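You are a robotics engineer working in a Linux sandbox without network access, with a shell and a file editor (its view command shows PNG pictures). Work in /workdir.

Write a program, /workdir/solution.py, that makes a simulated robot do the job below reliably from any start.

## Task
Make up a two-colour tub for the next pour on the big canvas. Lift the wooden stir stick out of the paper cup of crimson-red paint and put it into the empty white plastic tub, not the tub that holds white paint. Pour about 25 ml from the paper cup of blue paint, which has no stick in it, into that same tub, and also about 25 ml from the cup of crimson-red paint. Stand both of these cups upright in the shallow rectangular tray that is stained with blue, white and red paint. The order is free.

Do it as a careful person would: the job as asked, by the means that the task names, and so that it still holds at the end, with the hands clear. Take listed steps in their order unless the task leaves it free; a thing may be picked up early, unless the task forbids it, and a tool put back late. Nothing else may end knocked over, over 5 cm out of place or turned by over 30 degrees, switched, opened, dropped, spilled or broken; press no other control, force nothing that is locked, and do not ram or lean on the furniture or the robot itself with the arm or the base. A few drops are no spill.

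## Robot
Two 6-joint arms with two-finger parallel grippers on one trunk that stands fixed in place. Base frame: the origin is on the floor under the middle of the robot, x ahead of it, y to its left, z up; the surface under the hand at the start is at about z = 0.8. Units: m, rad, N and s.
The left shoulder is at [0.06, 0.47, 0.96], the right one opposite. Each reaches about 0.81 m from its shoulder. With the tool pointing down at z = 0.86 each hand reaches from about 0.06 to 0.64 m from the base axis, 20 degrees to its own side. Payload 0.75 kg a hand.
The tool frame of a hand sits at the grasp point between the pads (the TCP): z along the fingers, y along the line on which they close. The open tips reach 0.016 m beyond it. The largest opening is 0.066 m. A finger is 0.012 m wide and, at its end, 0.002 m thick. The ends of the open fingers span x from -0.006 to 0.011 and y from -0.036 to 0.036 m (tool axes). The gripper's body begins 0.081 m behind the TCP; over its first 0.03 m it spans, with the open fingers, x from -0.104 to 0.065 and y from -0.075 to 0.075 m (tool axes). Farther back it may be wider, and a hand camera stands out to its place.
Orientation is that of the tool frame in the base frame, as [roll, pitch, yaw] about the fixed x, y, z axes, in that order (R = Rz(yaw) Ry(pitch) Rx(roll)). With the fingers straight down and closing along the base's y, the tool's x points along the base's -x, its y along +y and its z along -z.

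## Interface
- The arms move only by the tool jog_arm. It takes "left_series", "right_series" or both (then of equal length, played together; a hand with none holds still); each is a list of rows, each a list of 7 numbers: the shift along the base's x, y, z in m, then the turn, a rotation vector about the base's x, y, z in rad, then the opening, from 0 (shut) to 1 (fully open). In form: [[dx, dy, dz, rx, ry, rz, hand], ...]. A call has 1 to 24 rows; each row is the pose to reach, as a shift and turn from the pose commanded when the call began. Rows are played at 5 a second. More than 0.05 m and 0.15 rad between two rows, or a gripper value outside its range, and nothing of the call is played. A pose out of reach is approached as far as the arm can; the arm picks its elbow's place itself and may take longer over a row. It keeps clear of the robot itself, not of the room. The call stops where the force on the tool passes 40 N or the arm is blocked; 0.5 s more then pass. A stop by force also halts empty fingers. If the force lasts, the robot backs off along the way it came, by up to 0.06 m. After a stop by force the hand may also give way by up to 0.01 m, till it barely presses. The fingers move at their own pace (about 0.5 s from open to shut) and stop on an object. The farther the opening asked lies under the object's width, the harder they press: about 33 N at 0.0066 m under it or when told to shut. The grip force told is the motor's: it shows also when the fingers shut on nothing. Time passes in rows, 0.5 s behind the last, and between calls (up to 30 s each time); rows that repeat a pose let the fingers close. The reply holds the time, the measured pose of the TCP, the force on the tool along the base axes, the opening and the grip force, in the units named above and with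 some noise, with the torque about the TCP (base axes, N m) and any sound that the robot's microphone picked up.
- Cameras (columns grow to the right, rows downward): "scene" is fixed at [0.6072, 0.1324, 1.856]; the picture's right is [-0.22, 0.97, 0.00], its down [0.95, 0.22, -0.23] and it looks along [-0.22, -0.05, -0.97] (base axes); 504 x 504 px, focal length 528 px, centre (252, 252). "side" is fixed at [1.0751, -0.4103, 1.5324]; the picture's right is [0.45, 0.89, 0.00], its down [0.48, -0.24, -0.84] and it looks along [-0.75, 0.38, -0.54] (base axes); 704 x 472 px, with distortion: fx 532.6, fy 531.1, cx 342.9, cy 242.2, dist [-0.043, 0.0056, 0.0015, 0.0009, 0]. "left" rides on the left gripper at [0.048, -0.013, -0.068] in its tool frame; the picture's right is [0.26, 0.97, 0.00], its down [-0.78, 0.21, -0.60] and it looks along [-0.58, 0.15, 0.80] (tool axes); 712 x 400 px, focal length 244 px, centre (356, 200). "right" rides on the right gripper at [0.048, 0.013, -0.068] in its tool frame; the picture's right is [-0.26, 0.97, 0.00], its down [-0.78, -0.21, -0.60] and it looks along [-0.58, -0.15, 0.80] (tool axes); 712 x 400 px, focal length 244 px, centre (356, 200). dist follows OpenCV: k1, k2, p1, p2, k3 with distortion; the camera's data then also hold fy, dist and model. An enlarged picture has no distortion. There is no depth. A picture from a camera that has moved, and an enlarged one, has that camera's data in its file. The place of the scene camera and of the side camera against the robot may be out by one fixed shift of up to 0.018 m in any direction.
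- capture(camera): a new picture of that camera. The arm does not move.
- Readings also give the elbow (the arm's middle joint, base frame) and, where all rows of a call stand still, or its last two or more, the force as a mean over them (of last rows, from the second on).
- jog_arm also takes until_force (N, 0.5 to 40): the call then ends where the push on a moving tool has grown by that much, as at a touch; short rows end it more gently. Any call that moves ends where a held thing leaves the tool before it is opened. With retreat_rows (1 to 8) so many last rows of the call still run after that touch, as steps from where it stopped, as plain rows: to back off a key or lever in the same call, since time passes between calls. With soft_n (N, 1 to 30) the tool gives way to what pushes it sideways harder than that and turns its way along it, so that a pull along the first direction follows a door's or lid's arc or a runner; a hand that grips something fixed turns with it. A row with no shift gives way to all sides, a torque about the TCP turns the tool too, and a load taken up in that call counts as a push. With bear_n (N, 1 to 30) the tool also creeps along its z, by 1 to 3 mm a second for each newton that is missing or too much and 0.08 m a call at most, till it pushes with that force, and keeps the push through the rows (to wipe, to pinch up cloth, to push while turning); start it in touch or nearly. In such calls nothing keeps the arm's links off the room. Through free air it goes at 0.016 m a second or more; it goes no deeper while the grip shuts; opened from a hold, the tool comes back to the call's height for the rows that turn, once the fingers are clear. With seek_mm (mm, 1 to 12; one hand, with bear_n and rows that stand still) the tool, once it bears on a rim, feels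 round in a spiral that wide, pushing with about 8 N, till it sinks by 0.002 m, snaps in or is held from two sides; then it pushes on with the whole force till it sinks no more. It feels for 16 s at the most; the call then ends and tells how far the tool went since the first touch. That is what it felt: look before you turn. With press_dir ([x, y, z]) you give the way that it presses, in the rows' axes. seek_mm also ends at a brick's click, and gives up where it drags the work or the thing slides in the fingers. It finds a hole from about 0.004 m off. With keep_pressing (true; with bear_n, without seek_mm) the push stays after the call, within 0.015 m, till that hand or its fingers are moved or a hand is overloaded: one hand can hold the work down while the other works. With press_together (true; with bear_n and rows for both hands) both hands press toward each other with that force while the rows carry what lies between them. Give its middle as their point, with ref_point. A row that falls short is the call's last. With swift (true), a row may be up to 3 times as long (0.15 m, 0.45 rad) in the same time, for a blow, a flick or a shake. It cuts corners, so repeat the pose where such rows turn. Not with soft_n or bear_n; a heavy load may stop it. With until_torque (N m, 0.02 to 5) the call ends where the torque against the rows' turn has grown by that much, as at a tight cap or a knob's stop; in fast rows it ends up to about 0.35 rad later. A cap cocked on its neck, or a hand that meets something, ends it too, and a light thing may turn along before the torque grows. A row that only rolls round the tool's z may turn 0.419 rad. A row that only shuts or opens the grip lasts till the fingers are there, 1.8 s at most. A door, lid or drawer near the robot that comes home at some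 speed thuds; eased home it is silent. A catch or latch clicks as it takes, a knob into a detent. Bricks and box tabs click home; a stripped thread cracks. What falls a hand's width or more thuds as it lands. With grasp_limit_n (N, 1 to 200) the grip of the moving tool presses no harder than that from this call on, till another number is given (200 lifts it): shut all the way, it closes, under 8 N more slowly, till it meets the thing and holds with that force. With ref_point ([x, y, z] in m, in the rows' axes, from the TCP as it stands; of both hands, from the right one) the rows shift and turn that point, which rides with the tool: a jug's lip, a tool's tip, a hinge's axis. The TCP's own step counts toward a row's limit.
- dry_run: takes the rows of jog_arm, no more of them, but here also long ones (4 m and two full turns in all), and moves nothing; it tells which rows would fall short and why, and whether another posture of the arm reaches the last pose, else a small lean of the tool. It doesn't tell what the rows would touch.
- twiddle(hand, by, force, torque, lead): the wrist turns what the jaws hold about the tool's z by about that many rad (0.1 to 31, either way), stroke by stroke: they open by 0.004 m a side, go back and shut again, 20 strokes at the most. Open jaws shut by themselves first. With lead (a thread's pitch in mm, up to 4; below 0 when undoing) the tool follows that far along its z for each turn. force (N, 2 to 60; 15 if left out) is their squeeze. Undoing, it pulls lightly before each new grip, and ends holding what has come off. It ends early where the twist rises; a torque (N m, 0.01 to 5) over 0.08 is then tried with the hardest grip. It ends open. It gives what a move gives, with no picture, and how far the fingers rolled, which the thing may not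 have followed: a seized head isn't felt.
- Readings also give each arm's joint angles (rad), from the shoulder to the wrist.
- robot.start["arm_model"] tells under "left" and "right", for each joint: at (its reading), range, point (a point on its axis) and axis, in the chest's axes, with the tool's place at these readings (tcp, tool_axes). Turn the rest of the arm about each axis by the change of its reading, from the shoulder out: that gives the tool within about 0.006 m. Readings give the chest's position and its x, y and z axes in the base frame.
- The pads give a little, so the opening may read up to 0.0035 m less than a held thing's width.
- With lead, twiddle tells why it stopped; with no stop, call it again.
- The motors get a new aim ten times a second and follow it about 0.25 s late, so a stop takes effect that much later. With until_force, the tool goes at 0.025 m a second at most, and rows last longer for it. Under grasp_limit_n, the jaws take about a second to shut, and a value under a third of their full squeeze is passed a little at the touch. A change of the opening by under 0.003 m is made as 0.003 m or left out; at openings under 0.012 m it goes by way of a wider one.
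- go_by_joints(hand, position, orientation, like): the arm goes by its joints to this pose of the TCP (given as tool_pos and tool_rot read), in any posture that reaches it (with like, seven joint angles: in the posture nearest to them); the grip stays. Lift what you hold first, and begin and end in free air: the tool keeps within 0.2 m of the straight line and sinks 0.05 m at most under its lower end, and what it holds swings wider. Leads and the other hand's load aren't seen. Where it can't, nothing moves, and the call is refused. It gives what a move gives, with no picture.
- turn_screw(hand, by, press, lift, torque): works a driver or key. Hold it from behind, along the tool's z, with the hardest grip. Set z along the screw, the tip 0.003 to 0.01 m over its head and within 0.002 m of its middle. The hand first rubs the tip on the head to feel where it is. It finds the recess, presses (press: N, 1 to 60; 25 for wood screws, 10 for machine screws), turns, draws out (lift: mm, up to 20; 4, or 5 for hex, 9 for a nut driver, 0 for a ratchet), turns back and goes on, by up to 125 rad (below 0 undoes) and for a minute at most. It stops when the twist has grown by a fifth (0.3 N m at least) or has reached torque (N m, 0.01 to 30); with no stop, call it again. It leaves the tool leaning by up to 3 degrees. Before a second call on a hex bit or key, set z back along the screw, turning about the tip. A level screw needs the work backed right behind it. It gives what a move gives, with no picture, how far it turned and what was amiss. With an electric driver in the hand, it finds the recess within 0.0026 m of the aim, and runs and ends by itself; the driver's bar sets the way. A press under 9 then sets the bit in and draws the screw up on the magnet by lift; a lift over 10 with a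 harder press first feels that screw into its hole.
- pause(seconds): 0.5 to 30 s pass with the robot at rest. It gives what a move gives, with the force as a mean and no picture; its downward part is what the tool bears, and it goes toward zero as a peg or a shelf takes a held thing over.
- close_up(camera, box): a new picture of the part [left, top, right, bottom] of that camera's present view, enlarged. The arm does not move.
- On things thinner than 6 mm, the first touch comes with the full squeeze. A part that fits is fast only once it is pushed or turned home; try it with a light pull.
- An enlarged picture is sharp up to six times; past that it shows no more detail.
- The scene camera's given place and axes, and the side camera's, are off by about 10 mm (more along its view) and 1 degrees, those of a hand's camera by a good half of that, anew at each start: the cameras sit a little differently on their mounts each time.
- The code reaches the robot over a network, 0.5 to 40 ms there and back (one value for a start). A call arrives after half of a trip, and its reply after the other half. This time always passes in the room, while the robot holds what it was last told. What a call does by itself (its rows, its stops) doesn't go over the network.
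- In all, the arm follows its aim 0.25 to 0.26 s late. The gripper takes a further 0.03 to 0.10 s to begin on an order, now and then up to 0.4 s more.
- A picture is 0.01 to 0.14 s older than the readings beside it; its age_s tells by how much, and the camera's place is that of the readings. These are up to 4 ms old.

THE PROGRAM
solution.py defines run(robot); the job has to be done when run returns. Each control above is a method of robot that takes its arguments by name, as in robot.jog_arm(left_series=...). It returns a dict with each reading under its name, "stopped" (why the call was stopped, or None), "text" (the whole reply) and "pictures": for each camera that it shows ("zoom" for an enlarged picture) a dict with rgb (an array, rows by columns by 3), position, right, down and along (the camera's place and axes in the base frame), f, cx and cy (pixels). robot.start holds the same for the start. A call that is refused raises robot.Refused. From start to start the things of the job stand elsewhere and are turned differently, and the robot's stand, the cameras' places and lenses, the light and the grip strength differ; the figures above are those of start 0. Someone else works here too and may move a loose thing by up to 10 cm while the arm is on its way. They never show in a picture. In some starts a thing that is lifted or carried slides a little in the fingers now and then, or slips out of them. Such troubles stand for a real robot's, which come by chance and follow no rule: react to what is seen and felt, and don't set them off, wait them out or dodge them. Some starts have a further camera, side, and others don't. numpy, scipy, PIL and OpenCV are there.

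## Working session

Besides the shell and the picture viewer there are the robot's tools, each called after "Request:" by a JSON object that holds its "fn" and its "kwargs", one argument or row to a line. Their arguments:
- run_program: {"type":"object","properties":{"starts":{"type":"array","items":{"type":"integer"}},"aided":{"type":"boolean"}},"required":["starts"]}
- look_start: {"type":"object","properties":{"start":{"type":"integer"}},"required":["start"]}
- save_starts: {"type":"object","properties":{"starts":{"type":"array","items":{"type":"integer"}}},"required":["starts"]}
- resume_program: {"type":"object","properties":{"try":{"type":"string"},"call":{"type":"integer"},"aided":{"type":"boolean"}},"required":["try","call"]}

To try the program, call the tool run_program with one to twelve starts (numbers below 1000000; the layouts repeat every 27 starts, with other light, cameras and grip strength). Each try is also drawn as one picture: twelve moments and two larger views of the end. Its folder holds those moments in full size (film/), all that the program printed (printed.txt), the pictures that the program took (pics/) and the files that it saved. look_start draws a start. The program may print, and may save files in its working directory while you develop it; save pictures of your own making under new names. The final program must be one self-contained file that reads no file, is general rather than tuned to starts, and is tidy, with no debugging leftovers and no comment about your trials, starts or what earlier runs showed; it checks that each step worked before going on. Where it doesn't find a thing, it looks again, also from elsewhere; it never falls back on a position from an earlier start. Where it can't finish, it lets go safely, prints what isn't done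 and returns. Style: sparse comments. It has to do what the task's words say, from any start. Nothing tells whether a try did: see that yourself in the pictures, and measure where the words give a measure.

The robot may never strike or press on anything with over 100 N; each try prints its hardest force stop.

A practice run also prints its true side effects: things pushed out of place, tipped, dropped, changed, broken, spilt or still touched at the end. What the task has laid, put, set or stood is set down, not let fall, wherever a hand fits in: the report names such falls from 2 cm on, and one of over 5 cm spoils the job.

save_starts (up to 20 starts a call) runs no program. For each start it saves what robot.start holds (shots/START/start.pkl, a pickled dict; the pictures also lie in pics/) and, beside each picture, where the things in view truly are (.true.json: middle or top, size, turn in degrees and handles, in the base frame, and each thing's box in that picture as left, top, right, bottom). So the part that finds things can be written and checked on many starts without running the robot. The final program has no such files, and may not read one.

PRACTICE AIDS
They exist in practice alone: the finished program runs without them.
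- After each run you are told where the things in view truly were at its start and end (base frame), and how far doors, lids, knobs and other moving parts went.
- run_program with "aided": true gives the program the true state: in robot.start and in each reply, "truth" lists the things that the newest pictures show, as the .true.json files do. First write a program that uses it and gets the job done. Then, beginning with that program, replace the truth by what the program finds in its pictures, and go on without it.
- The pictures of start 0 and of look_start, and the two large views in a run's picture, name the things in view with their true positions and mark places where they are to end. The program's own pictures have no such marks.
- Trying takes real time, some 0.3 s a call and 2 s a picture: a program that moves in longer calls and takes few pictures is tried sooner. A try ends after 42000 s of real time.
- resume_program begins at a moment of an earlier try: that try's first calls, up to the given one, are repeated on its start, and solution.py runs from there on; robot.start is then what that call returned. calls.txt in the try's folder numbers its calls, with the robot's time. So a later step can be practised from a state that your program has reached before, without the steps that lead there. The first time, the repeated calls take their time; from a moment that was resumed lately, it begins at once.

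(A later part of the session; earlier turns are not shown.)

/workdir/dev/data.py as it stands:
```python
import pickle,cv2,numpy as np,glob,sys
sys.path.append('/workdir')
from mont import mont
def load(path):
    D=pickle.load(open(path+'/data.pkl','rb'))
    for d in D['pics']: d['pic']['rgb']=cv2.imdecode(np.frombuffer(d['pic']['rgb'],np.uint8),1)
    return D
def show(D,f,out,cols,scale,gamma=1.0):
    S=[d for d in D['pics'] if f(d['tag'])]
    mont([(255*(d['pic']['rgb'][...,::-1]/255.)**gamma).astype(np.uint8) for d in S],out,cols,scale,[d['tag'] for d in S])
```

```bash
cd /workdir && cat dev/p5_find.py dev/p6_room.py
```

```text
# ---------------------------------------------------------------- finding things

DISC = np.vstack([circle(n) * r for n, r in ((4, 0.2), (8, 0.5), (12, 0.75))])


def bead_score(view, vessel, rims_of, guess, blur=0.8):
    """Scores rims by both edges of their bead, which is brighter than the wall inside it."""
    light = np.sqrt(view.smooth(blur).mean(2))
    rim = rims_of(guess[None])[0]
    shown = view.at(view.clear, rim[None])[0] > 0.9
    half = np.array([view.scale(point) for point in rim[shown]])[:, None] * vessel.bead / 2

    def score(guesses):
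        pixels = view.project(rims_of(guesses))
        out, pixels = normals(pixels)[:, shown], pixels[:, shown]
        outer, inner = (lookup(light, pixels + out * (edge + blur)) - lookup(light, pixels + out * (edge - blur))
                        for edge in (half, -half))
        return (np.sqrt(np.abs(outer) + 0.002) + np.sqrt(np.maximum(inner, 0) + 0.002)).mean(1)

    return score


def find_rim(view, vessel, near, span):
    """The middle of a standing vessel's rim within span of near, and how sure that is (0 to 1)."""
    scale = view.scale(near)
    blur = max(1.0, 0.0012 * scale)
    edges, content = view.edges(blur, 0.012), view.colour(vessel.content)
    ring = circle(40)[::-1] * (vessel.radius - vessel.bead / 2)
    distance = norm(near - view.pose.p)

    def middles(guesses):
        flat = near + guesses * [1, 1, 0]
        return (flat + (flat - view.pose.p) * guesses[:, 2:] / distance)[:, None]

    def likeness(guesses):
        middle = middles(guesses)
        pixels = view.project(middle + ring)
        shown = np.maximum(lookup(view.clear, pixels).mean(1), 0.6)
        disc = view.project(middle + DISC * vessel.radius)
        inside = lookup(content, disc).mean(1) / np.maximum(lookup(view.clear, disc).mean(1), 0.5)
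        white = 1 - lookup(content, pixels).mean(1) / shown
        return traced(edges, pixels).mean(1) / shown * ramp(inside, -0.01, 0.15) * ramp(white, 0.4, 0.75)

    cell = blur / scale * 1.2
    depth = 0.02 if distance < 0.5 else 0.04
    count = np.prod(np.broadcast_to(span, 2) * 2 / cell) * max(1, depth * vessel.radius / distance / cell)
    guess, sure = search(likeness, np.zeros(3), [*np.broadcast_to(span, 2), depth], int(min(count, 90000)) + 2000)
    if sure > 0.3:
        fine = circle(120)[::-1] * (vessel.radius - vessel.bead / 2)
        score = bead_score(view, vessel, lambda guesses: middles(guesses) + fine, guess)
        guess, _ = search(score, guess, [2 * cell, 2 * cell, 0.1 * distance], 1000)
    return middles(guess[None])[0, 0], sure


def tub_is_at(view, rim):
    """Whether the tub's dark floor, ringed by its white wall, shows under this rim."""
    floor = at_height(rim, TABLE + 0.005)
    shade = view.colour("shade")
    inside = np.vstack([circle(n) * r for n, r in ((8, 0.012), (16, 0.024), (32, 0.036))])
    wall = circle(48) * 0.049 + UP * 0.01

    def score(guesses):
        middles = floor + np.pad(guesses, ((0, 0), (0, 1)))[:, None]
        dark = [view.at(shade, middles + points).mean(1) / np.maximum(view.at(view.clear, middles + points).mean(1), 0.2)
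                for points in (inside, wall)]
        return dark[0] - dark[1] - (guesses ** 2).sum(1) / 0.15 ** 2

    shift, sure = search(score, np.zeros(2), [0.05, 0.05], 1500, 4)
    DBG.log("floor", shift, round(sure, 2))  #D
    return sure > 0.25 and norm(shift) < 0.025


def find_held(view, cup, hold, roll=0.15):
    """The hold that the picture shows; the view is in the tool frame and hold is the expected one.

    The pads fix the cup's roll against them, so once known it need not be sought again.
    """
    expected = hold.inv()
    pinch = at_height(hold.p, 0)

    def changes(guesses):
        R = Rotation.from_rotvec(guesses[:, 3:] @ np.eye(3)[:2]).as_matrix()
        return guesses[:, :3] + pinch - R @ pinch, R

    def rims_of(guesses, count=120):
        p, R = changes(guesses)
        return expected.apply(p[:, None] + circle(count)[::-1] * (cup.radius - cup.bead / 2) @ R.transpose(0, 2, 1))

    def strain(guesses):
        return ((guesses / [0.03, 0.006, 0.03, 0.25, 1.2]) ** 2).sum(1)

    edges, paint = view.edges(view.scale(expected.p) * 0.0009, 0.012), view.colour(cup.content)

    def likeness(guesses):
        pixels = view.project(rims_of(guesses, 60))
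        shown = np.maximum(lookup(view.clear, pixels).mean(1), 0.45)
        return (traced(edges, pixels) - lookup(paint, pixels)).mean(1) / shown - 0.2 * strain(guesses)

    guess, sure = search(likeness, np.zeros(5), [0.016, 0.004, 0.016, roll, 0.5], 16000, 12)
    for blur, span in ((1.5, 1.0), (0.8, 0.4)):
        score = bead_score(view, cup, rims_of, guess, blur)
        guess, _ = search(lambda g: score(g) - 0.03 * strain(g), guess,
                          np.array([0.003, 0.002, 0.005, roll / 2, 0.12]) * span, 2000, 14)
    p, R = changes(guess[None])
    return (expected @ Pose(p[0], R[0])).inv(), sure


def stick_score(view, frames_of, ended=True):
    """Scores stick poses by wood inside their clean half and none round it."""
    along = np.array([0.004, 0.008, 0.015, 0.025, 0.035, 0.045, 0.055, 0.07])
    wood = view.colour("wood")

    def score(guesses):
        tops, R = frames_of(guesses)

        def pixels(points):
            return view.project(tops[:, None] + points @ R.transpose(0, 2, 1))

        inside = pixels(lattice((-0.004, 0, 0.004), [0], along))
        ends = pixels(lattice([0], [0], (-0.002, -0.004, -0.006)))
        beside = []
        for side in (-1, 1):
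            edge, middle = (pixels(lattice([side * x], [0], along[1:])) for x in (STICK_WIDTH / 2, 0))
            out = normals(edge)
            out *= np.sign((out * (edge - middle)).sum(-1, keepdims=True) + side * 1e-6)
            beside.append(edge + out * (1 + 0.001 * view.scale(tops[0])))
        shown = np.maximum(lookup(view.clear, inside).mean(1), 0.6)
        return (lookup(wood, inside).mean(1) / shown - 0.4 * ended * lookup(wood, ends).mean(1)
                - 0.6 * lookup(wood, np.hstack(beside)).mean(1))

    return score


def find_leaning(view, vessel, rim):
    """The pose of the stick that leans in a vessel (origin at its clean end), or None."""
    def frames_of(guesses):
        toward, tilt, ahead, aside = guesses.T
        c, s, tilt = np.cos(toward), np.sin(toward), tilt + vessel.lean
        ahead = ahead - vessel.floor + STICK_LENGTH * np.cos(tilt)
        rise = 0.005 - vessel.height + STICK_LENGTH * np.sin(tilt)
        return rim + np.stack([c * ahead - s * aside, s * ahead + c * aside, rise], 1), stick_axes(toward, tilt)

    score = stick_score(view, frames_of)
    guess, sure = search(lambda g: score(g) - ((g[:, 1:] / [0.5, 0.03, 0.03]) ** 2).sum(1),
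                         np.zeros(4), [3.3, 0.15, 0.006, 0.01], 8000, 10)
    tops, R = frames_of(guess[None])
    DBG.log("leaning", vessel.name, tops[0], np.degrees(guess[0]).round(), round(sure, 2))  #D
    return Pose(tops[0], R[0]) if sure > 0.6 else None


def stick_in_hand(view, hold):
    """Whether the stick shows between the fingers; the view is in the tool frame."""
    stick = hold.inv()

    def frames_of(guesses):
        R = Rotation.from_rotvec(guesses[:, :3]).as_matrix() @ stick.R
        return R[..., 2] * 0.025 + guesses[:, 3:], R

    _, sure = search(stick_score(view, frames_of, False), np.zeros(6), [0.08, 0.4, 0.08, 0.008, 0.003, 0.005], 3000)
    DBG.log("in hand", round(sure, 2))  #D
    return sure > 0.5


def rectangle(size, count, part=0.9):
    """The four sides of a level rectangle."""
    corners = np.array([[1, 1, 0], [-1, 1, 0], [-1, -1, 0], [1, -1, 0]]) * [size[0] / 2, size[1] / 2, 0]
    along = np.linspace(1 - part, 1 + part, count)[:, None] / 2
    return np.array([a + (b - a) * along for a, b in zip(corners, np.roll(corners, -1, 0))])


def laid(points, near, guesses):
    """The points turned about z by each guess's last number and shifted from near by the rest."""
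    x, y, z = points.reshape(-1, 3).T
    c, s = np.cos(guesses[:, 3:]), np.sin(guesses[:, 3:])
    return np.stack([c * x - s * y, s * x + c * y, z + 0 * c], -1) + (near + guesses[:, :3])[:, None]


def sides_traced(view, edges, sides, near, guesses):
    """How well edges run along the visible part of each side, and how much of it is visible."""
    pixels = view.project(laid(sides, near, guesses)).reshape(len(guesses), 4, -1, 2)
    found = [traced(edges, pixels[:, k]).mean(1) for k in range(4)]
    shown = [lookup(view.clear, pixels[:, k]).mean(1) for k in range(4)]
    return np.array(found), np.array(shown)


def find_tray(view, near, span):
    """The middle of the tray's rim, the heading of its long side, and how sure that is."""
    stain, scale = view.colour("stain"), view.scale(near)
    floor = lattice(np.linspace(-0.08, 0.08, 7), np.linspace(-0.05, 0.05, 5), [TRAY_FLOOR - TRAY.height])
    around = rectangle(np.add(TRAY_SIZE, 0.03), 6) - UP * TRAY.height / 2
    rim = rectangle(np.subtract(TRAY_SIZE, 0.002), 12)

    def share(points, guesses):
        pixels = view.project(laid(points, near, guesses))
        return lookup(stain, pixels).mean(1) / np.maximum(lookup(view.clear, pixels).mean(1), 0.4)

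    def scorer(blur):
        edges = view.edges(blur, 0.025)

        def score(guesses):
            found, shown = sides_traced(view, edges, rim, near, guesses)
            return (found.mean(0) / np.maximum(shown.mean(0), 0.6) * ramp(share(floor, guesses), 0, 0.25)
                    * ramp(share(around, guesses), 0.6, 0.1))
        return score

    span = np.broadcast_to(span, 2)
    guess, _ = search(scorer(0.004 * scale), np.zeros(4), [*span, 0.002, math.pi / 2],
                      int(np.prod(span) * 8e5) + 4000, 10)
    guess, sure = search(scorer(max(1.0, 0.0015 * scale)), guess, [0.015, 0.015, 0.015, 0.12], 4000, 10)
    return near + guess[:3], guess[3], sure


def find(view, thing, near, span):
    """The pose of a standing thing's rim within span of near, or None."""
    if thing is TRAY:
        middle, yaw, sure = find_tray(view, near, span)
    else:
        (middle, sure), yaw = find_rim(view, thing, near, span), 0.0
    DBG.log("find", thing.name, middle, round(sure, 2))  #D
    return Pose(middle, rz(yaw)) if sure > (0.55 if thing is TRAY else 0.65) else None


def find_canvas(view, beside):
    """The big canvas, which is whiter or gaudier than the table and covers none of the points beside it."""
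    near = np.array([0.85, -0.1, TABLE + CANVAS_HEIGHT])
    rows, columns = np.nonzero(view.colour("violet") > 0.5)
    painted = view.onto(np.stack([columns, rows], 1), near[2])[::len(rows) // 150 + 1] if len(rows) else near[None]
    rgb = view.smooth(0.8)
    showy = np.log(rgb.max(2) + 0.1) + 3 * (rgb.max(2) - rgb.min(2))

    def covers(guesses, points, margin):
        d, c, s = points - near - guesses[:, None, :3], np.cos(guesses[:, 3:]), np.sin(guesses[:, 3:])
        return ((np.abs(d[..., 0] * c + d[..., 1] * s) < CANVAS_SIZE[0] / 2 + margin)
                & (np.abs(d[..., 1] * c - d[..., 0] * s) < CANVAS_SIZE[1] / 2 + margin))

    def scorer(gap):
        inner, outer = (rectangle(np.add(CANVAS_SIZE, 2 * margin), 40, 0.97) for margin in (-gap, gap))

        def score(guesses):
            a, b = (view.project(laid(sides, near, guesses)) for sides in (inner, outer))
            shown = lookup(view.clear, a) * lookup(view.clear, b) > 0.99
            steps = (ramp(lookup(showy, a) - lookup(showy, b), 0.02, 0.08) - 0.3) * shown
            covered = ramp(covers(guesses, painted, 0.01).mean(1), 0.3, 0.8)
            return 4 * steps.mean(1) + covered - 1 - covers(guesses, np.array(beside), 0.02).any(1)
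        return score

    guess, _ = search(scorer(0.008), [0, 0, 0, math.pi / 2], [0.15, 0.25, 0.002, 0.15], 30000, 10)
    guess, _ = search(scorer(0.004), guess, [0.012, 0.012, 0.002, 0.03], 2000)
    return Solid(near + guess[:3], near[2], 0.0, (CANVAS_SIZE[0] / 2, CANVAS_SIZE[1] / 2), guess[3])


# ---------------------------------------------------------------- the paint in a cup

INNER_RIM, INNER_FOOT, INNER_DEPTH = 0.034, 0.0245, 0.074
INNER_TAPER = (INNER_RIM - INNER_FOOT) / INNER_DEPTH


def volume(up, level):
    """Millilitres in a cup under the plane up . x = level (cup frame)."""
    depth = (np.arange(300) + 0.5) / 300 * INNER_DEPTH
    radius = INNER_RIM - INNER_TAPER * depth
    cut = np.clip((level + up[2] * depth) / max(norm(up[:2]), 1e-6) / radius, -1, 1)
    area = radius ** 2 * (np.arccos(-cut) + cut * np.sqrt(1 - cut ** 2))
    return float(area.mean() * INNER_DEPTH * 1e6)


def brim_tilt(millilitres, head=0.0):
    """The tilt at which so much paint stands by head over the lip."""
    return brentq(lambda tilt: volume(rx(tilt)[:, 2], head - INNER_RIM * math.sin(tilt))
                  - np.clip(millilitres, 10, 180), 0.01, 1.5)


def find_paint(view, cup, up):
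    """The paint's plane in a tilted cup, from its edge on the lip's side; the view is in the cup's frame."""
    turns = heading(-up) - np.linspace(-1.2, 1.2, 81)
    ring = np.stack([np.cos(turns), np.sin(turns), 0 * turns], 1)
    rgb = view.smooth(view.f[0] / 400)
    pale = np.log(rgb[..., 1 if cup is RED else 0] / (rgb.max(2) + 0.02) + 0.25)
    paint = view.colour(cup.content)

    def planes(guesses):
        ups = Rotation.from_rotvec(guesses[:, 1:] * UP).apply(up)
        return ups, guesses[:, 0] * (up[2] - INNER_TAPER * norm(up[:2])) - INNER_RIM * norm(up[:2])

    def score(guesses):
        ups, levels = planes(guesses)
        side = ups @ ring.T
        z = (levels[:, None] - INNER_RIM * side) / np.maximum(ups[:, 2:] + INNER_TAPER * side, 0.05)
        pixels = view.project(ring * (INNER_RIM + INNER_TAPER * z)[..., None] + z[..., None] * UP)
        out = normals(pixels) * view.f[0] / 250
        step = np.clip(lookup(pale, pixels + out) - lookup(pale, pixels - out), -0.2, 0.8)
        usable = (z < -0.001) * lookup(view.clear, pixels) * lookup(paint, pixels - 2 * out)
        weight = np.cos(turns - turns[40]) ** 2
        return (step * usable) @ weight / weight.sum() - 0.1 * guesses[:, 1] ** 2

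    guess, sure = search(score, [-0.022, 0.0], [0.022, 0.25], 3000, 8)
    ups, levels = planes(guess[None])
    return ups[0], float(levels[0]), sure

# ---------------------------------------------------------------- the table

STANDING = (RED, BLUE, TUB, TRAY)
WORK_AREA = np.array([0.53, 0.05, TABLE]), (0.28, 0.42)
CLUTTER = Solid(np.zeros(3), TABLE + 0.022, 2.0)


def looking_down(arm, place):
    return tool_frame(bearing(arm, place) - arm.side * 0.6, 1.1, math.pi)


class Room:
    """Where the things stand, as last seen: for each the pose of its rim."""

    def __init__(self, robot):
        self.robot = robot
        self.shift = np.zeros(3)
        self.at = {}
        self.stick_in = RED
        self.overview = self.canvas = None

    def view(self, camera="scene", around=None):
        if around is None:
            reply = self.robot.capture(camera=camera)
        else:
            box = View(self.robot.start["pictures"][camera]).box(around - self.shift)
            reply = self.robot.close_up(camera=camera, box=box)
        DBG.pic(DBG.tag + " " + camera, reply)  #D
        view = View(next(iter(reply["pictures"].values())))
        if camera == "scene":
            view.pose = view.pose.shifted(self.shift)
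        return view

    def close_up(self, thing, size):
        return self.view(around=self.at[thing].p + lattice((-size, size), (-size, size), (-0.05, 0.05)))

    def rim(self, thing):
        outline = rectangle(TRAY_SIZE, 8).reshape(-1, 3) if thing is TRAY else circle(24) * thing.radius
        return self.at[thing].apply(outline)

    def seek(self, view, thing, near, span):
        """Look for a thing, and note its place if it shows."""
        z = TABLE + thing.height
        pose = find(view, thing, at_height(near, z), span)
        if pose:
            self.at[thing] = Pose(view.onto(view.project(pose.p), z), pose.R)
        return pose

    def survey(self, arms=()):
        """Find everything: from above, and what is hidden there from the side or from these arms' hands."""
        self.overview = self.view()
        missing = [thing for thing in STANDING if thing not in (arm.load for arm in arms)
                   and not self.seek(self.overview, thing, *WORK_AREA)]
        if missing and "side" in self.robot.start["pictures"]:
            view = self.view("side")
            missing = [thing for thing in missing if not self.seek(view, thing, *WORK_AREA)]
        for arm in arms if missing and not any(arm.load for arm in arms) else ():
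            places = [self.at[thing].p for thing in missing if thing in self.at]
            for place in places + list(lattice((0.38, 0.52, 0.66), arm.side * np.array([0.26, 0.08]), [TABLE + 0.06])):
                pose = plan_look(arm, looking_down(arm, place), place + circle(12) * 0.06, [CLUTTER], (0,), 0.04)[1]
                if missing and pose:
                    arm.go(pose)
                    view = arm.view()
                    missing = [thing for thing in missing if not self.seek(view, thing, place, 0.14)]
            arm.park()
        if missing:
            raise Trouble("cannot find the " + " or the ".join(thing.name for thing in missing))
        if self.canvas is None:
            self.canvas = find_canvas(self.overview, [pose.p for pose in self.at.values()])
        DBG.survey(self)  #D

    def calibrate(self, arm):
        """Match what the hand sees with what the scene camera sees: the hand's twist, that camera's shift."""
        seen = []
        for target, aside in ((TUB, 0.45), (TUB, -0.45), (TRAY, -0.45), (TRAY, 0.45)):
            R = looking_down(arm, self.at[target].p)
            pose = plan_look(arm, R, self.rim(target), self.solids(target), (aside,), 0.04)[1]
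            if pose is None:
                continue
            arm.go(pose)
            view = arm.view()
            for thing, known in self.at.items():
                found = shown(view, self.rim(thing), self.solids(thing)) > 0.8 and find(view, thing, known.p, 0.09)
                if found:
                    seen.append((arm.reading, arm.pose.inv().apply(found.p), known.p))
        if len(seen) < 3:
            raise Trouble("the hand camera does not show what the scene camera shows")

        def misfit(x):
            gaps = [reading.apply(rot(x[:3]) @ local) - known - [*x[3:], 0] for reading, local, known in seen]
            return np.concatenate([np.ravel(gaps) / 0.006, x / [0.04, 0.04, 0.15, 0.05, 0.05]])

        x = least_squares(misfit, np.zeros(5), loss="soft_l1", x_scale=0.01).x
        x = least_squares(misfit, x, loss="cauchy", x_scale=0.01).x
        DBG.log("calibrated", np.degrees(x[:3]), x[3:], (misfit(x)[:-5].reshape(-1, 3) * 6).round().tolist())  #D
        arm.twist = x[:3]
        self.shift += [*x[3:], 0]
        self.canvas.centre[:2] += x[3:]

    def solids(self, *but):
        solids = [self.canvas]
        for thing in (RED, BLUE, TUB):
            if thing in but:
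                continue
            radius, height = thing.radius, thing.height
            if thing is self.stick_in:
                radius = STICK_LENGTH * math.cos(thing.lean) - thing.floor
                height = STICK_LENGTH * math.sin(thing.lean) + 0.005
            solids.append(Solid(self.at[thing].p, TABLE + height, radius))
        return solids

    def in_tray(self, cup):
        inside = np.abs(self.at[TRAY].inv().apply(self.at[cup].p))[:2]
        return bool(np.all(inside < np.array(TRAY_SIZE) / 2 - CUP_FOOT + 0.002))

    def slot(self, arm, cup):
        """The roomiest place for a cup in the tray's own frame; the first cup takes the far end."""
        tray, other = self.at[TRAY], BLUE if cup is RED else RED
        places = lattice(np.linspace(-0.06, 0.06, 25), np.linspace(-0.02, 0.02, 11), [0])
        places[:, 2] = TRAY_FLOOR + CUP_HEIGHT - TRAY.height - 0.001
        neighbour = tray.inv().apply(self.at[other].p) if self.in_tray(other) else -places
        walls = (np.array(TRAY_SIZE) / 2 - 0.004 - CUP_FOOT - np.abs(places[:, :2])).min(1)
        gap = np.linalg.norm((places - neighbour)[:, :2], axis=1) - 2 * CUP_RIM
        far = np.linalg.norm(tray.apply(places) - arm.kin.shoulder, axis=1)
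        return places[np.argmax(np.minimum(walls, gap) + 0.01 * far)]

    def vacant(self, cup):
        """Places for the rim's middle where the cup would have bare table all round."""
        rgb = self.overview.smooth(0.8)
        relief = cv2.morphologyEx(np.log(rgb.mean(2) + 0.05), cv2.MORPH_GRADIENT, np.ones((3, 3), np.uint8))
        bare = ((rgb.max(2) < 1.25 * rgb.min(2)) & (rgb.min(2) > 0.4) & (relief < 0.2)).astype(np.float32)
        cv2.fillConvexPoly(bare, self.overview.outline(self.at[cup].p + CUP_POINTS * [1.25, 1.25, 1]), 1)
        places = lattice(np.arange(0.3, 0.7, 0.015), np.arange(-0.3, 0.45, 0.015), [TABLE])
        foot = np.vstack([circle(int(r * 1200) + 1) * r for r in np.arange(0, 0.045, 0.005)])
        free = self.overview.at(bare, places[:, None] + foot).mean(1) > 0.985
        for solid in self.solids(cup):
            free &= solid.distance(places) > CUP_RIM + 0.025
        free &= (np.abs(self.at[TRAY].inv().apply(places)[:, :2]) > np.array(TRAY_SIZE) / 2 + 0.045).any(1)
        return places[free] + UP * CUP_HEIGHT
```

```bash
cd /workdir && cat dev/p7_job.py dev/dbg.py dev/tail.py
```

```text
# ---------------------------------------------------------------- the job

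CUP_GRIP, STICK_GRIP = 20, 15
POUR_PITCHES = (64, 60, 68, 72)
RELAY_PITCHES = (62, 56, 68, 50, 45)
LIP_HEAD = 0.0015
FILM = 1.0
ENOUGH = DOSE - 4


class Job:
    def __init__(self, robot):
        self.arms = [Arm(robot, "left"), Arm(robot, "right")]
        self.arm = None
        self.room = Room(robot)
        self.poured = dict.fromkeys(CUPS, 0.0)
        self.pours = dict.fromkeys(CUPS, 0)

    def dosed(self, cup):
        return self.poured[cup] > ENOUGH or self.pours[cup] >= 3

    def undone(self):
        placed = [cup for cup in CUPS if {cup, TRAY} <= set(self.room.at) and self.room.in_tray(cup)]
        return (["putting the stick into the tub"] * (self.room.stick_in is not TUB)
                + [f"pouring from the {cup.name}" for cup in CUPS if self.poured[cup] <= ENOUGH]
                + [f"standing the {cup.name} in the tray" for cup in CUPS if cup not in placed])

    def advance(self):
        """Look round and do the next thing; False when nothing is left."""
        for arm in self.arms:
            arm.park()
            if arm.mount is None:
                arm.find_camera()
        self.room.survey(self.arms)
        if self.arm is None:
            middle = np.mean([self.room.at[thing].p for thing in (RED, TUB, TRAY)], axis=0)
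            arm = min(self.arms, key=lambda arm: norm(arm.kin.shoulder - middle))
            self.room.calibrate(arm)
            self.arm = arm
        elif self.room.stick_in is not TUB:
            self.move_stick(self.arm)
        else:
            cups = [cup for cup in CUPS if not (self.dosed(cup) and self.room.in_tray(cup))]
            if not cups:
                return False
            self.serve(self.arm, cups[0])
        return True

    # ------------------------------------------------------------ handling

    def sight(self, view, thing):
        """Where the hand camera sees a thing that should not have moved."""
        pose = self.room.seek(view, thing, self.room.at[thing].p, 0.03)
        if not pose:
            raise Trouble(f"the {thing.name} is not where it was")
        return pose.p

    def close_in(self, arm, grasp, grasp_in):
        """Near a grasp along the fingers, correcting it from each picture on the way."""
        arm.opening = PINCH_OPENING
        DBG.tag = "high"  #D
        arm.go(raised(arm, grasp.back(0.08), HOVER))
        grasp = grasp_in(arm.view())
        DBG.tag = "near"  #D
        for _ in range(3):
            arm.reach(grasp.back(0.045), 0.01)
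            last, grasp = grasp, grasp_in(arm.view())
            if norm(grasp.p - last.p) < 0.005:
                break
        arm.reach(grasp, 0.008)
        arm.origin = grasp

    def carry(self, arm, goal, *but):
        arm.follow(arm.postures(route(arm, goal, self.room.solids(arm.load, *but) + [CLUTTER])))

    def spot(self, arm, thing, R):
        """Bring the load to where the hand camera sees a thing beside it; seek the thing anew if it is gone."""
        DBG.tag = "spot " + thing.name  #D
        room = self.room
        for higher in (0, 0.02, 0, 0.04):
            score, pose = plan_look(arm, R, room.rim(thing), room.solids(thing, arm.load), higher=higher)
            DBG.log("look", thing.name, score)  #D
            if pose:
                self.carry(arm, pose)
                if room.seek(arm.view(), thing, room.at[thing].p, 0.03):
                    return room.at[thing].p
            self.step_aside(arm)
        raise Trouble(f"the hand camera cannot see the {thing.name}")

    def step_aside(self, arm):
        pose = raised(arm, arm.pose, max(arm.pose.p[2], HOVER))
        turn = rz(-bearing(arm, pose.p) - arm.side * 0.1)
        self.carry(arm, Pose(arm.kin.shoulder + turn @ (pose.p - arm.kin.shoulder), turn @ pose.R))
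        self.room.survey(self.arms)

    def release(self, arm):
        """Open a little and leave the way that disturbs the load least."""
        away = -arm.pose.R[:, 2] if arm.load is STICK else UP
        opening = 0.3 if arm.load is STICK else 0.4
        arm.load = None
        arm.grip(opening)
        arm.glide(arm.pose.shifted(away * 0.04), 0.008)

    def rise(self, arm):
        if arm.pose.p[2] < HOVER - 0.01:
            arm.glide(raised(arm, arm.pose, HOVER))

    def recover(self, arm):
        for _ in range(3):
            try:
                return self.let_go(arm)
            except (Trouble, arm.robot.Refused) as trouble:
                print(trouble)

    def let_go(self, arm):
        """Put back what the hand still holds, and get clear."""
        if arm.load in CUPS:
            up = (arm.pose @ arm.hold.inv()).R[:, 2]
            if up[2] < 0.95:
                arm.glide(raised(arm, Pose(arm.pose.p, align(up, UP) @ arm.pose.R), max(arm.pose.p[2], HOVER)))
        if arm.load:
            if norm(arm.pose.p - arm.origin.p) > 0.03:
                self.carry(arm, arm.origin.shifted(UP * (0.1 if arm.load is STICK else 0.04)), RED)
            arm.reach(arm.origin, 0.008)
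            self.release(arm)
        elif arm.opening < 0.3:
            arm.grip(0.4)
        self.rise(arm)

    # ------------------------------------------------------------ the stick

    def move_stick(self, arm):
        room = self.room
        DBG.tag = "stick"  #D
        for vessel in (RED, TUB):
            view = room.close_up(vessel, 0.09)
            stick = room.seek(view, vessel, room.at[vessel].p, 0.015) and find_leaning(view, vessel, room.at[vessel].p)
            if stick:
                room.stick_in = vessel
                break
        else:
            raise Trouble("cannot find the stir stick")
        if room.stick_in is TUB:
            return
        score, hold = plan_stick_grasp(arm, stick, room.solids(RED))
        DBG.log("stick grasp", score, hold.R[0])  #D
        if score < -0.8:
            raise Trouble("the stick cannot be reached")

        def grasp_in(view):
            seen = find_leaning(view, RED, self.sight(view, RED))
            if not seen or seen.R[:, 0] @ stick.R[:, 0] < 0.95:
                raise Trouble("the stick is not where it was")
            return Pose(seen.p, stick.R) @ hold

        self.close_in(arm, stick @ hold, grasp_in)
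        arm.grip(0, STICK_GRIP, 5)
        arm.load, arm.hold = STICK, hold
        DBG.held = "magenta stir stick"  #D
        arm.glide(arm.origin.shifted(UP * 0.05), 0.008)
        self.check_stick(arm)
        arm.wait(6)
        arm.glide(raised(arm, arm.origin, HOVER + 0.03), 0.01)
        room.stick_in = None
        self.spot(arm, TUB, plan_stick_drop(arm, room.at[TUB].p, room.solids(TUB))[1].R)
        DBG.tag = "stick over"  #D
        for _ in range(3):
            score, drop = plan_stick_drop(arm, room.at[TUB].p, room.solids(TUB))
            self.carry(arm, drop.shifted(UP * 0.135), TUB)
            self.check_stick(arm)
            if room.seek(arm.view(), TUB, room.at[TUB].p, 0.02):
                break
            self.step_aside(arm)
        else:
            raise Trouble("the hand camera cannot see the tub")
        drop = plan_stick_drop(arm, room.at[TUB].p, room.solids(TUB))[1]
        arm.reach(drop.shifted(UP * 0.125))
        arm.reach(drop, 0.008)
        self.release(arm)
        self.rise(arm)
        DBG.tag = "stick left"  #D
        view = arm.view()
        if find_leaning(view, TUB, self.sight(view, TUB)):
            room.stick_in = TUB

    def check_stick(self, arm):
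        view = arm.view()
        view.pose = arm.mount
        if not stick_in_hand(view, arm.hold):
            raise Trouble("the stick is not in the hand")

    # ------------------------------------------------------------ the cups

    def serve(self, arm, cup):
        """Pour from a cup and stand it in the tray, or first bring it within easy reach."""
        score, (hold, azimuth) = plan_pinch(arm, self.room.at[cup].p, self.room.solids(cup), POUR_PITCHES)
        DBG.log("serve", cup.name, score)  #D
        if score < 0.3:
            return self.relay(cup)
        self.pick(arm, cup, hold, azimuth)
        if not self.dosed(cup):
            self.pour(arm, cup)
        slot = self.room.slot(arm, cup)
        tray = self.room.at[TRAY]
        azimuth = plan_stand(arm, arm.hold, tray.apply(slot), self.room.solids(cup))[1]
        self.spot(arm, TRAY, rz(azimuth) @ arm.hold.R)
        self.stand(arm, cup, self.room.at[TRAY].apply(self.room.slot(arm, cup)))

    def relay(self, cup):
        """Set a cup down, with either arm, where the pouring arm can take it with steep fingers."""
        room = self.room
        rim, solids = room.at[cup].p, room.solids(cup)
        places = [*room.vacant(cup), room.at[TRAY].apply(room.slot(self.arm, cup))]
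        places = [(plan_pinch(self.arm, place, solids, POUR_PITCHES)[0] - 0.5 * norm(place - rim), place)
                  for place in places if norm(place - self.arm.kin.shoulder) < 0.68 and 0.03 < norm(place - rim) < 0.3]
        places.sort(key=lambda option: -option[0])
        options = []
        for arm in self.arms:
            for pitch in RELAY_PITCHES:
                ease, (hold, azimuth) = plan_pinch(arm, rim, solids, [pitch])
                for worth, place in places if ease > 0.1 else ():
                    room_there = plan_stand(arm, hold, place, solids)[0]
                    if room_there > 0.3:
                        score = min(ease, worth, room_there) - 0.01 * abs(pitch - RELAY_PITCHES[0])
                        options.append((score, (arm, hold, azimuth, place)))
                        break
        score, choice = best(options)
        if score < 0:
            raise Trouble(f"the {cup.name} is out of reach")
        arm, hold, azimuth, place = choice
        DBG.log("relay", arm.hand, score, np.degrees(math.asin(-hold.R[2, 2])), place)  #D
        self.pick(arm, cup, hold, azimuth)
        self.stand(arm, cup, place)

    def pick(self, arm, cup, hold, azimuth):
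        def grasp_at(rim):
            return Pose(rim, rz(azimuth)) @ hold

        self.close_in(arm, grasp_at(self.room.at[cup].p), lambda view: grasp_at(self.sight(view, cup)))
        arm.grip(0, CUP_GRIP, 6)
        arm.load, arm.hold = cup, hold
        DBG.held = "magenta paint cup" if cup is RED else "blue paint cup"  #D
        DBG.tag = "shut"  #D
        if not 0.001 < arm.width < 0.014:
            raise Trouble(f"the fingers did not close on the wall of the {cup.name}")
        self.check_cup(arm, 0.15)
        arm.glide(arm.origin.shifted(UP * 0.04), 0.008)

    def check_cup(self, arm, roll=0.002):
        """See how the cup sits in the fingers now; gives the close-up, in the cup's frame."""
        view = arm.view(arm.hold.inv().apply(circle(24) * (CUP_RIM + 0.006)))
        view.pose = arm.mount
        hold, sure = find_held(view, arm.load, arm.hold, roll)
        DBG.hold(arm, hold, sure)  #D
        if sure < 0.45:
            raise Trouble(f"the {arm.load.name} is not in the hand")
        arm.hold, view.pose = hold, hold @ arm.mount
        return view

    def stand(self, arm, cup, rim):
        DBG.tag = "stand"  #D
        score, azimuth = plan_stand(arm, arm.hold, rim, self.room.solids(cup))
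        DBG.log("stand", rim, score)  #D
        if score < -0.2:
            raise Trouble(f"there is no room to set the {cup.name} down")
        self.carry(arm, Pose(rim + UP * 0.04, rz(azimuth)) @ arm.hold)
        self.check_cup(arm)
        goal = Pose(rim, rz(azimuth)) @ arm.hold
        arm.reach(goal.shifted(UP * 0.025), 0.008, 0.003)
        arm.reach(goal, 0.005, 0.003)
        DBG.placed(arm)  #D
        self.release(arm)
        self.rise(arm)

    # ------------------------------------------------------------ pouring

    def pour(self, arm, cup):
        """Tilt the cup till it can keep only what it held less the dose; measure, and top up if short."""
        for _ in range(6):
            score, azimuth = plan_pour(arm, self.room.at[TUB].p, self.room.solids(cup))
            DBG.log("pour", score)  #D
            if score < 0:
                raise Trouble("the tub is out of reach")
            tub = self.spot(arm, TUB, rz(azimuth) @ arm.hold.R)
            pourer = Pourer(self, arm, tub, azimuth)
            DBG.tag = "pour " + cup.name  #D
            self.carry(arm, pourer.pose(0))
            left = pourer.measure()
            while not self.dosed(cup) and tub_is_at(arm.view(), tub):
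                self.pours[cup] += 1
                before, so_far = left, self.poured[cup]
                self.poured[cup] = DOSE
                pourer.drain(left - (DOSE - so_far) - FILM)
                left = pourer.measure(left - (DOSE - so_far))
                self.poured[cup] = so_far + before - left - FILM
                print(f"{cup.name}: {self.poured[cup]:.1f} ml poured")
            pourer.tilt_to(0)
            if self.dosed(cup):
                return
            self.step_aside(arm)
        raise Trouble("the tub does not stay under the cup")


class Pourer:
    """Tilts the held cup about its lip, over the tub."""

    def __init__(self, job, arm, tub, azimuth):
        self.job, self.arm, self.tub, self.azimuth = job, arm, tub, azimuth
        self.tilt = 0.0

    def pose(self, tilt):
        return pour_pose(self.arm, self.tub, self.azimuth, tilt)

    def up(self):
        return self.arm.hold.R @ self.arm.pose.R.T @ UP

    def tilt_to(self, tilt, step=0.05):
        tilts = self.tilt + (tilt - self.tilt) * eased(abs(tilt - self.tilt) / step)
        self.arm.follow(self.arm.postures([self.pose(between) for between in tilts]))
        self.tilt = tilt

    def measure(self, guess=None):
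        """Millilitres in the cup, from the paint's edge as it climbs the wall to just short of the lip."""
        tilt = 0.38 if guess is None else brim_tilt(guess) - 0.14
        for _ in range(3):
            self.tilt_to(tilt)
            self.arm.wait(2)
            view = self.job.check_cup(self.arm)
            up, level, sure = find_paint(view, self.arm.load, self.up())
            millilitres = volume(up, level)
            DBG.log("paint", np.degrees([tilt, math.acos(up[2]), heading(up), brim_tilt(millilitres)]), millilitres, sure)  #D
            if sure < 0.05:
                raise Trouble(f"cannot see the paint in the {self.arm.load.name}")
            if tilt > brim_tilt(millilitres) - 0.26:
                break
            tilt = brim_tilt(millilitres) - 0.13
        return millilitres

    def drain(self, keep):
        tilt = brim_tilt(keep, LIP_HEAD)
        self.tilt_to(tilt, 0.035)
        for _ in range(3):
            short = tilt - math.acos(self.up()[2])
            if short > 0.005:
                self.tilt_to(self.tilt + short)
        DBG.drain(self, tilt)  #D
        self.arm.wait(15)
        DBG.drained(self)  #D
        self.tilt_to(tilt - 0.35, 0.08)
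        self.arm.wait(3)
        self.tilt_to(0)
        self.arm.wait(8)


def run(robot):
    job, troubles = Job(robot), 0
    for _ in range(30):
        try:
            if troubles >= 8 or not job.advance():
                break
        except (Trouble, robot.Refused) as trouble:
            print(trouble)
            DBG.log("TROUBLE", trouble)  #D
            troubles += 1
            for arm in job.arms:
                job.recover(arm)
    for arm in job.arms:
        arm.park()
    print("Not done: " + "; ".join(job.undone()) if job.undone() else "Done.")

import pickle
class DBG:
    pics=[]; truth={}; t=0; held=None; tag=''; extras=True
    NAMES={'crimson cup':'magenta paint cup','blue cup':'blue paint cup','empty tub':'used mixing tub','tray':'drip tray'}
    @classmethod
    def note(c,reply):
        c.t=reply.get('t',c.t)
        for t in reply.get('truth',[]) or []:
            o=c.truth.get(t['name'])
            if o and t['name']!=c.held and 'upturned' not in t['name'] and np.linalg.norm(np.array(o['centre'])-t['centre'])>0.008: c.log('MOVED',t['name'],o['centre'],o['yaw'],'->',t['centre'],t['yaw'],t.get('tilt'),c.tag)
            c.truth[t['name']]=t
    @classmethod
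    def reply(c,arm,reply):
        c.note(reply)
        extra=[l for l in reply['text'].split('\n') if not l.startswith(('left_','right_','chest','t:','left joints','right joints'))]
        if extra and hasattr(arm,'aim'): c.log('REPLY',extra)
    @classmethod
    def miss(c,arm,goal):
        d=(arm.pose.p-goal.p)*1000
        if norm(d)>4: c.log('miss',d.round(1),c.tag)
    @classmethod
    def log(c,*a):
        np.set_printoptions(suppress=True,linewidth=220,precision=3)
        with open('log.txt','a') as f: print('%6.1f'%c.t,*[round(x,3) if isinstance(x,float) else x for x in a],file=f)
    @classmethod
    def survey(c,room):
        c.log('survey',*['%s %s'%(k.name,(v.p[:2]-(c.truth[c.NAMES[k.name]]['centre'][:2] if c.NAMES[k.name] in c.truth else 0)).round(3)) for k,v in room.at.items()])
    @classmethod
    def true(c,arm):
        t=c.truth.get(c.NAMES[arm.load.name]); return (t['centre'],t.get('tilt')) if t else ''
    @classmethod
    def hold(c,arm,hold,sure):
        c.log('hold',c.tag,'w',arm.width,'sure',sure,'dp',((hold.p-arm.hold.p)*1000).round(1),'dr',np.degrees(rotvec(arm.hold.R@hold.R.T)).round(1),c.true(arm))
        if c.pics: c.pics[-1]['hold']=(hold.p,hold.R)
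    @classmethod
    def placed(c,arm): c.log('placed',(arm.pose@arm.hold.inv()).p,c.true(arm))
    @classmethod
    def drain(c,p,tilt): c.log('drain',np.degrees([tilt,math.acos(p.up()[2]),heading(p.up())]),c.true(p.arm))
    @classmethod
    def drained(c,p):
        if c.extras:
            t=c.tag; c.tag='drained'; p.arm.view(); c.tag=t
    @classmethod
    def pic(c,tag,reply,arm=None,**more):
        c.note(reply)
        name,p=next(iter(reply['pictures'].items())); p=dict(p)
        p['rgb']=cv2.imencode('.png',p['rgb'])[1].tobytes()
        d=dict(tag=tag,zoom=name=='zoom',pic=p,t=c.t,truth=dict(c.truth),**more)
        if arm: d.update(hand=arm.hand,p=arm.reading.p,R=arm.reading.R,q=arm.q,width=arm.width,twist=arm.twist.copy(),load=arm.load and arm.load.name,hold0=arm.hold and (arm.hold.p,arm.hold.R),mnt=(arm.mount.p,arm.mount.R))
        c.pics.append(d)
    @classmethod
    def save(c,robot):
        pickle.dump(dict(pics=c.pics,start=dict(robot.start)),open('data.pkl','wb'))

_run=run
_survey=Room.survey
def _s(self,arms=()):
    _survey(self,arms)
    if DBG.extras and self.stick_in is TUB and not any(a.load for a in arms):
        for th,size in ((TUB,0.06),(RED,0.04),(BLUE,0.04)):
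            DBG.tag='check '+th.name; self.view(around=self.at[th].p+np.vstack([circle(12)*size,circle(12)*size*.8-UP*th.height]))
Room.survey=_s
def run(robot):
    try: _run(robot)
    finally: DBG.save(robot)
```

```bash
cd /workdir && cat dev/fake.py dev/fk.sh dev/env.py dev/ds.py mont.py; ls; ls tries 2>/dev/null | tail -5
```

```text
# kinematic dry run of the job with perfect perception
from env import *
import env
class Fake:
    class Refused(Exception): pass
    def __init__(s,k):
        s.start=start(k); s.T=truth(k); s.kin={h:Kinematics(s.start,h) for h in('left','right')}
        s.q={h:np.array(s.start[h+'_joint angles'])[JOINTS] for h in s.kin}; s.w={h:.066 for h in s.kin}; s.t=0
        c=lambda n,z:Pose(at_height(s.T[n]['centre'],z),rz(np.radians(s.T[n]['yaw'])) if 'tray' in n else np.eye(3))
        s.at={RED:c('magenta paint cup',.878),BLUE:c('blue paint cup',.878),TUB:c('used mixing tub',.908),TRAY:c('drip tray',.822)}
        s.stick=RED; s.yaw=np.radians(148); s.gap=(1,'')
    def reply(s):
        r=dict(stopped=None,text='',t=s.t)
        for h,q in s.q.items():
            P=s.kin[h].forward(q); r[h+'_joint angles']=np.insert(q,2,0); r[h+'_gripper_width']=s.w[h]
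            r[h+'_tool_pos']=P.p; r[h+'_tool_rot']=Rotation.from_matrix(P.R).as_euler('xyz')
        return r
    def pause(s,seconds): s.t+=seconds; return s.reply()
    def capture(s,camera): return dict(pictures={camera:s.start['pictures'][camera]})
    def close_up(s,camera,box): return s.capture(camera)
def fake_run(k,change=None):
    R=Fake(k); G=env.__dict__; log=[]
    if change: change(R)
    job=Job(R)
    def send(arm,aims,**o):
        for q in aims:
            P=arm.kin.forward(q); R.t+=.2
            pts=laden_points(arm.load,arm.hold) if arm.load else hand_points(arm.opening)
            for th,sol in [('canvas',job.room.canvas)]+[(t.name,Solid(R.at[t].p,R.at[t].p[2],t.radius)) for t in (RED,BLUE,TUB)]:
                if sol is None or (arm.load and th==arm.load.name): continue
                if th!='canvas' and norm(sol.centre-P.p)<(.045 if 'cup' in th else 0) : continue
                if (arm.load is STICK or DBG.tag=='stick over') and th in(RED.name,TUB.name): continue
                R.gap=min(R.gap,(round(float(sol.distance(P.apply(pts)).min()),3),th+'/'+DBG.tag))
        R.t+=.5; R.q[arm.hand]=arm.aim=aims[-1]; R.w[arm.hand]=max(.006,arm.opening*.066); arm.read(R.reply())
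        if arm.load in CUPS: R.at[arm.load]=Pose((arm.pose@arm.hold.inv()).p,np.eye(3))
    Arm.send=send; Arm.band=lambda s,q:np.zeros(6)+1e-6
    for a in job.arms: a.play=a.play*0; a.mount=toolpose(R.start,a.hand).inv()@camera_pose(R.start['pictures'][a.hand])
    def seek(room,view,thing,near,span):
        if np.all(np.abs(R.at[thing].p-near)[:2]<span): room.at[thing]=R.at[thing]; return R.at[thing]
    Room.seek=seek; Room.calibrate=lambda s,a:None
    Arm.view=lambda s,around=None:type('V',(),{})()
    G['find_canvas']=lambda v,b:Solid(np.array([0.85,R.T['magenta paint cup']['centre'][1]-0.377,0]),.908,0,(.2285,.305))
    def leaning(v,ves,rim):
        if (ves is TUB)!=(DBG.tag=='stick left'): return None
        A=stick_axes(R.yaw,ves.lean); return Pose(at_height(rim,.805)-rz(R.yaw)[:,0]*ves.floor-A[:,2]*.15,A)
    G['find_leaning']=leaning; G['stick_in_hand']=lambda *a:True; G['tub_is_at']=lambda *a:True
    G['find_held']=lambda v,c,h,r:(h,1)
    vol={RED:[60,60,35],BLUE:[60,60,35]}
    def paint(v,c,up):
        V=vol[c].pop(0) if len(vol[c])>1 else vol[c][0]
        return up,brentq(lambda l:volume(up,l)-V,-.1,.05),1
    G['find_paint']=paint
    if not hasattr(Room,'_v'): Room._v=Room.view
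    cache={}
    def view(room,camera='scene',around=None):
        if 'v' not in cache:
            v=cache['v']=View(R.start['pictures']['scene']); c=at_height(R.T['magenta paint cup']['centre'],.878)
            p=v.onto(v.project(find_rim(v,RED,c,.07)[0]),.878); v.pose=v.pose.shifted(c-p)
        return cache['v']
    Room.view=view
    DBG.log=lambda *a:log.append(' '.join('%.2f'%x if isinstance(x,float) else str(x) for x in a).replace('\n','')) if a[0] in('look','pour','serve','relay','stand','TROUBLE','stick grasp') else None
    G['Job']=lambda r:job; G['print']=lambda *a:log.append(str(a[0])) if 'poured' not in str(a[0]) else None
    t0=time.time()
    try: env.run(R)
    finally: G['Job']=type(job)
    print(k,'t%.0f cpu%.0f'%(R.t,time.time()-t0),R.gap,'|'.join(log).replace('crimson cup','R').replace('blue cup','B')[:420])
if __name__=='__main__':
    for k in eval(sys.argv[1]): fake_run(k)
python dev/fake.py "$1" | sed 's/stick grasp/sg/; s/ 0.88\]/]/g; s/serve //g; s/\[1. 0. 0.\]//; s/stand \[[^]]*\]/st/g; s/look empty tub/lu/g; s/look tray/lt/g' | cut -c1-${2:-290}
import sys,pickle,glob,time; sys.path+=['/workdir','/workdir/dev']
from lay import truth
from mont import mont
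from data import load,show
class _D:
    tag=''; verbose=False
    def log(s,*a):
        if s.verbose: print(*a)
    def __getattr__(s,n): return lambda *a,**k:None
DBG=_D()
import os
for f in sorted(glob.glob('/workdir/dev/p[1-9]_*.py')): exec(compile(open(f).read(),f,'exec'))
np.set_printoptions(suppress=True,precision=2,linewidth=220)
def start(s): return pickle.load(open(f'/workdir/shots/{s}/start.pkl','rb'))
def toolpose(st,h): return Pose(np.array(st[h+'_tool_pos']),Rotation.from_euler('xyz',st[h+'_tool_rot']).as_matrix())
def canvas_of(view,k=1,gamma=0.7):
    im=(np.clip(view.rgb/1.3,0,1)**gamma*255).astype(np.uint8)[...,::-1]
    return cv2.resize(im,None,fx=k,fy=k,interpolation=cv2.INTER_CUBIC) if k!=1 else im.copy()
def draw(im,px,col=(0,255,0),k=1,dots=False):
    px=(np.asarray(px)+0.5)*k-0.5
    if dots:
        for p in px.reshape(-1,2): cv2.circle(im,tuple((np.clip(p,-3000,3000)*16).astype(int).tolist()),16,col,-1,cv2.LINE_AA,4)
    else: cv2.polylines(im,[(np.clip(px,-3000,3000)*16).astype(np.int32)],False,col,1,cv2.LINE_AA,4)
from env import *
def hand_pics(pattern,f):
    """yield run,d,view"""
    for r in sorted(sum([glob.glob(p) for p in pattern.split()],[])):
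        if not os.path.exists(r+'/data.pkl'): continue
        D=load(r); st=D['start']; M={}
        for d in D['pics']:
            if not f(d['tag']): continue
            if 'hand' not in d: yield r,d,View(d['pic']); continue
            h=d['hand']
            if 'mnt' in d: M[h]=Pose(*d['mnt'])
            if h not in M: M[h]=find_mount(st['pictures'][h],toolpose(st,h),st[h+'_gripper_width'])[0]
            d['mount']=M[h]; d['tool']=Pose(d['p'],d['R']@rot(d['twist']))
            v=hand_view(d['pic'],M[h],d['width']); v.pose=d['tool']@M[h]
            if d.get('load') in('crimson cup','blue cup') and not d['zoom']:
                cv2.fillConvexPoly(v.clear,v.outline((d['tool']@Pose(*d['hold0']).inv()).apply(CUP_POINTS*[1.08,1.08,1])),0)
            yield r,d,v
RUNS='runs/009_* runs/010_*'
import sys,cv2,numpy as np
def mont(files,out,cols,scale=1.0,labels=None):
    ims=[cv2.imread(f) if isinstance(f,str) else f for f in files]
    ims=[cv2.resize(i,None,fx=scale,fy=scale,interpolation=cv2.INTER_AREA if scale<1 else cv2.INTER_CUBIC) for i in ims]
    h=max(i.shape[0] for i in ims);w=max(i.shape[1] for i in ims)
    rows=(len(ims)+cols-1)//cols
    M=np.zeros((rows*h,cols*w,3),np.uint8)
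    for k,i in enumerate(ims):
        i=i.copy()
        if labels: cv2.putText(i,str(labels[k]),(4,16),0,0.55,(0,255,255),1,cv2.LINE_AA)
        M[(k//cols)*h:(k//cols)*h+i.shape[0],(k%cols)*w:(k%cols)*w+i.shape[1]]=i
    cv2.imwrite(out,M)
__pycache__
dev
lay.py
m1.png
m2.png
mont.py
pics
runs
shots
solution.py
start0
```

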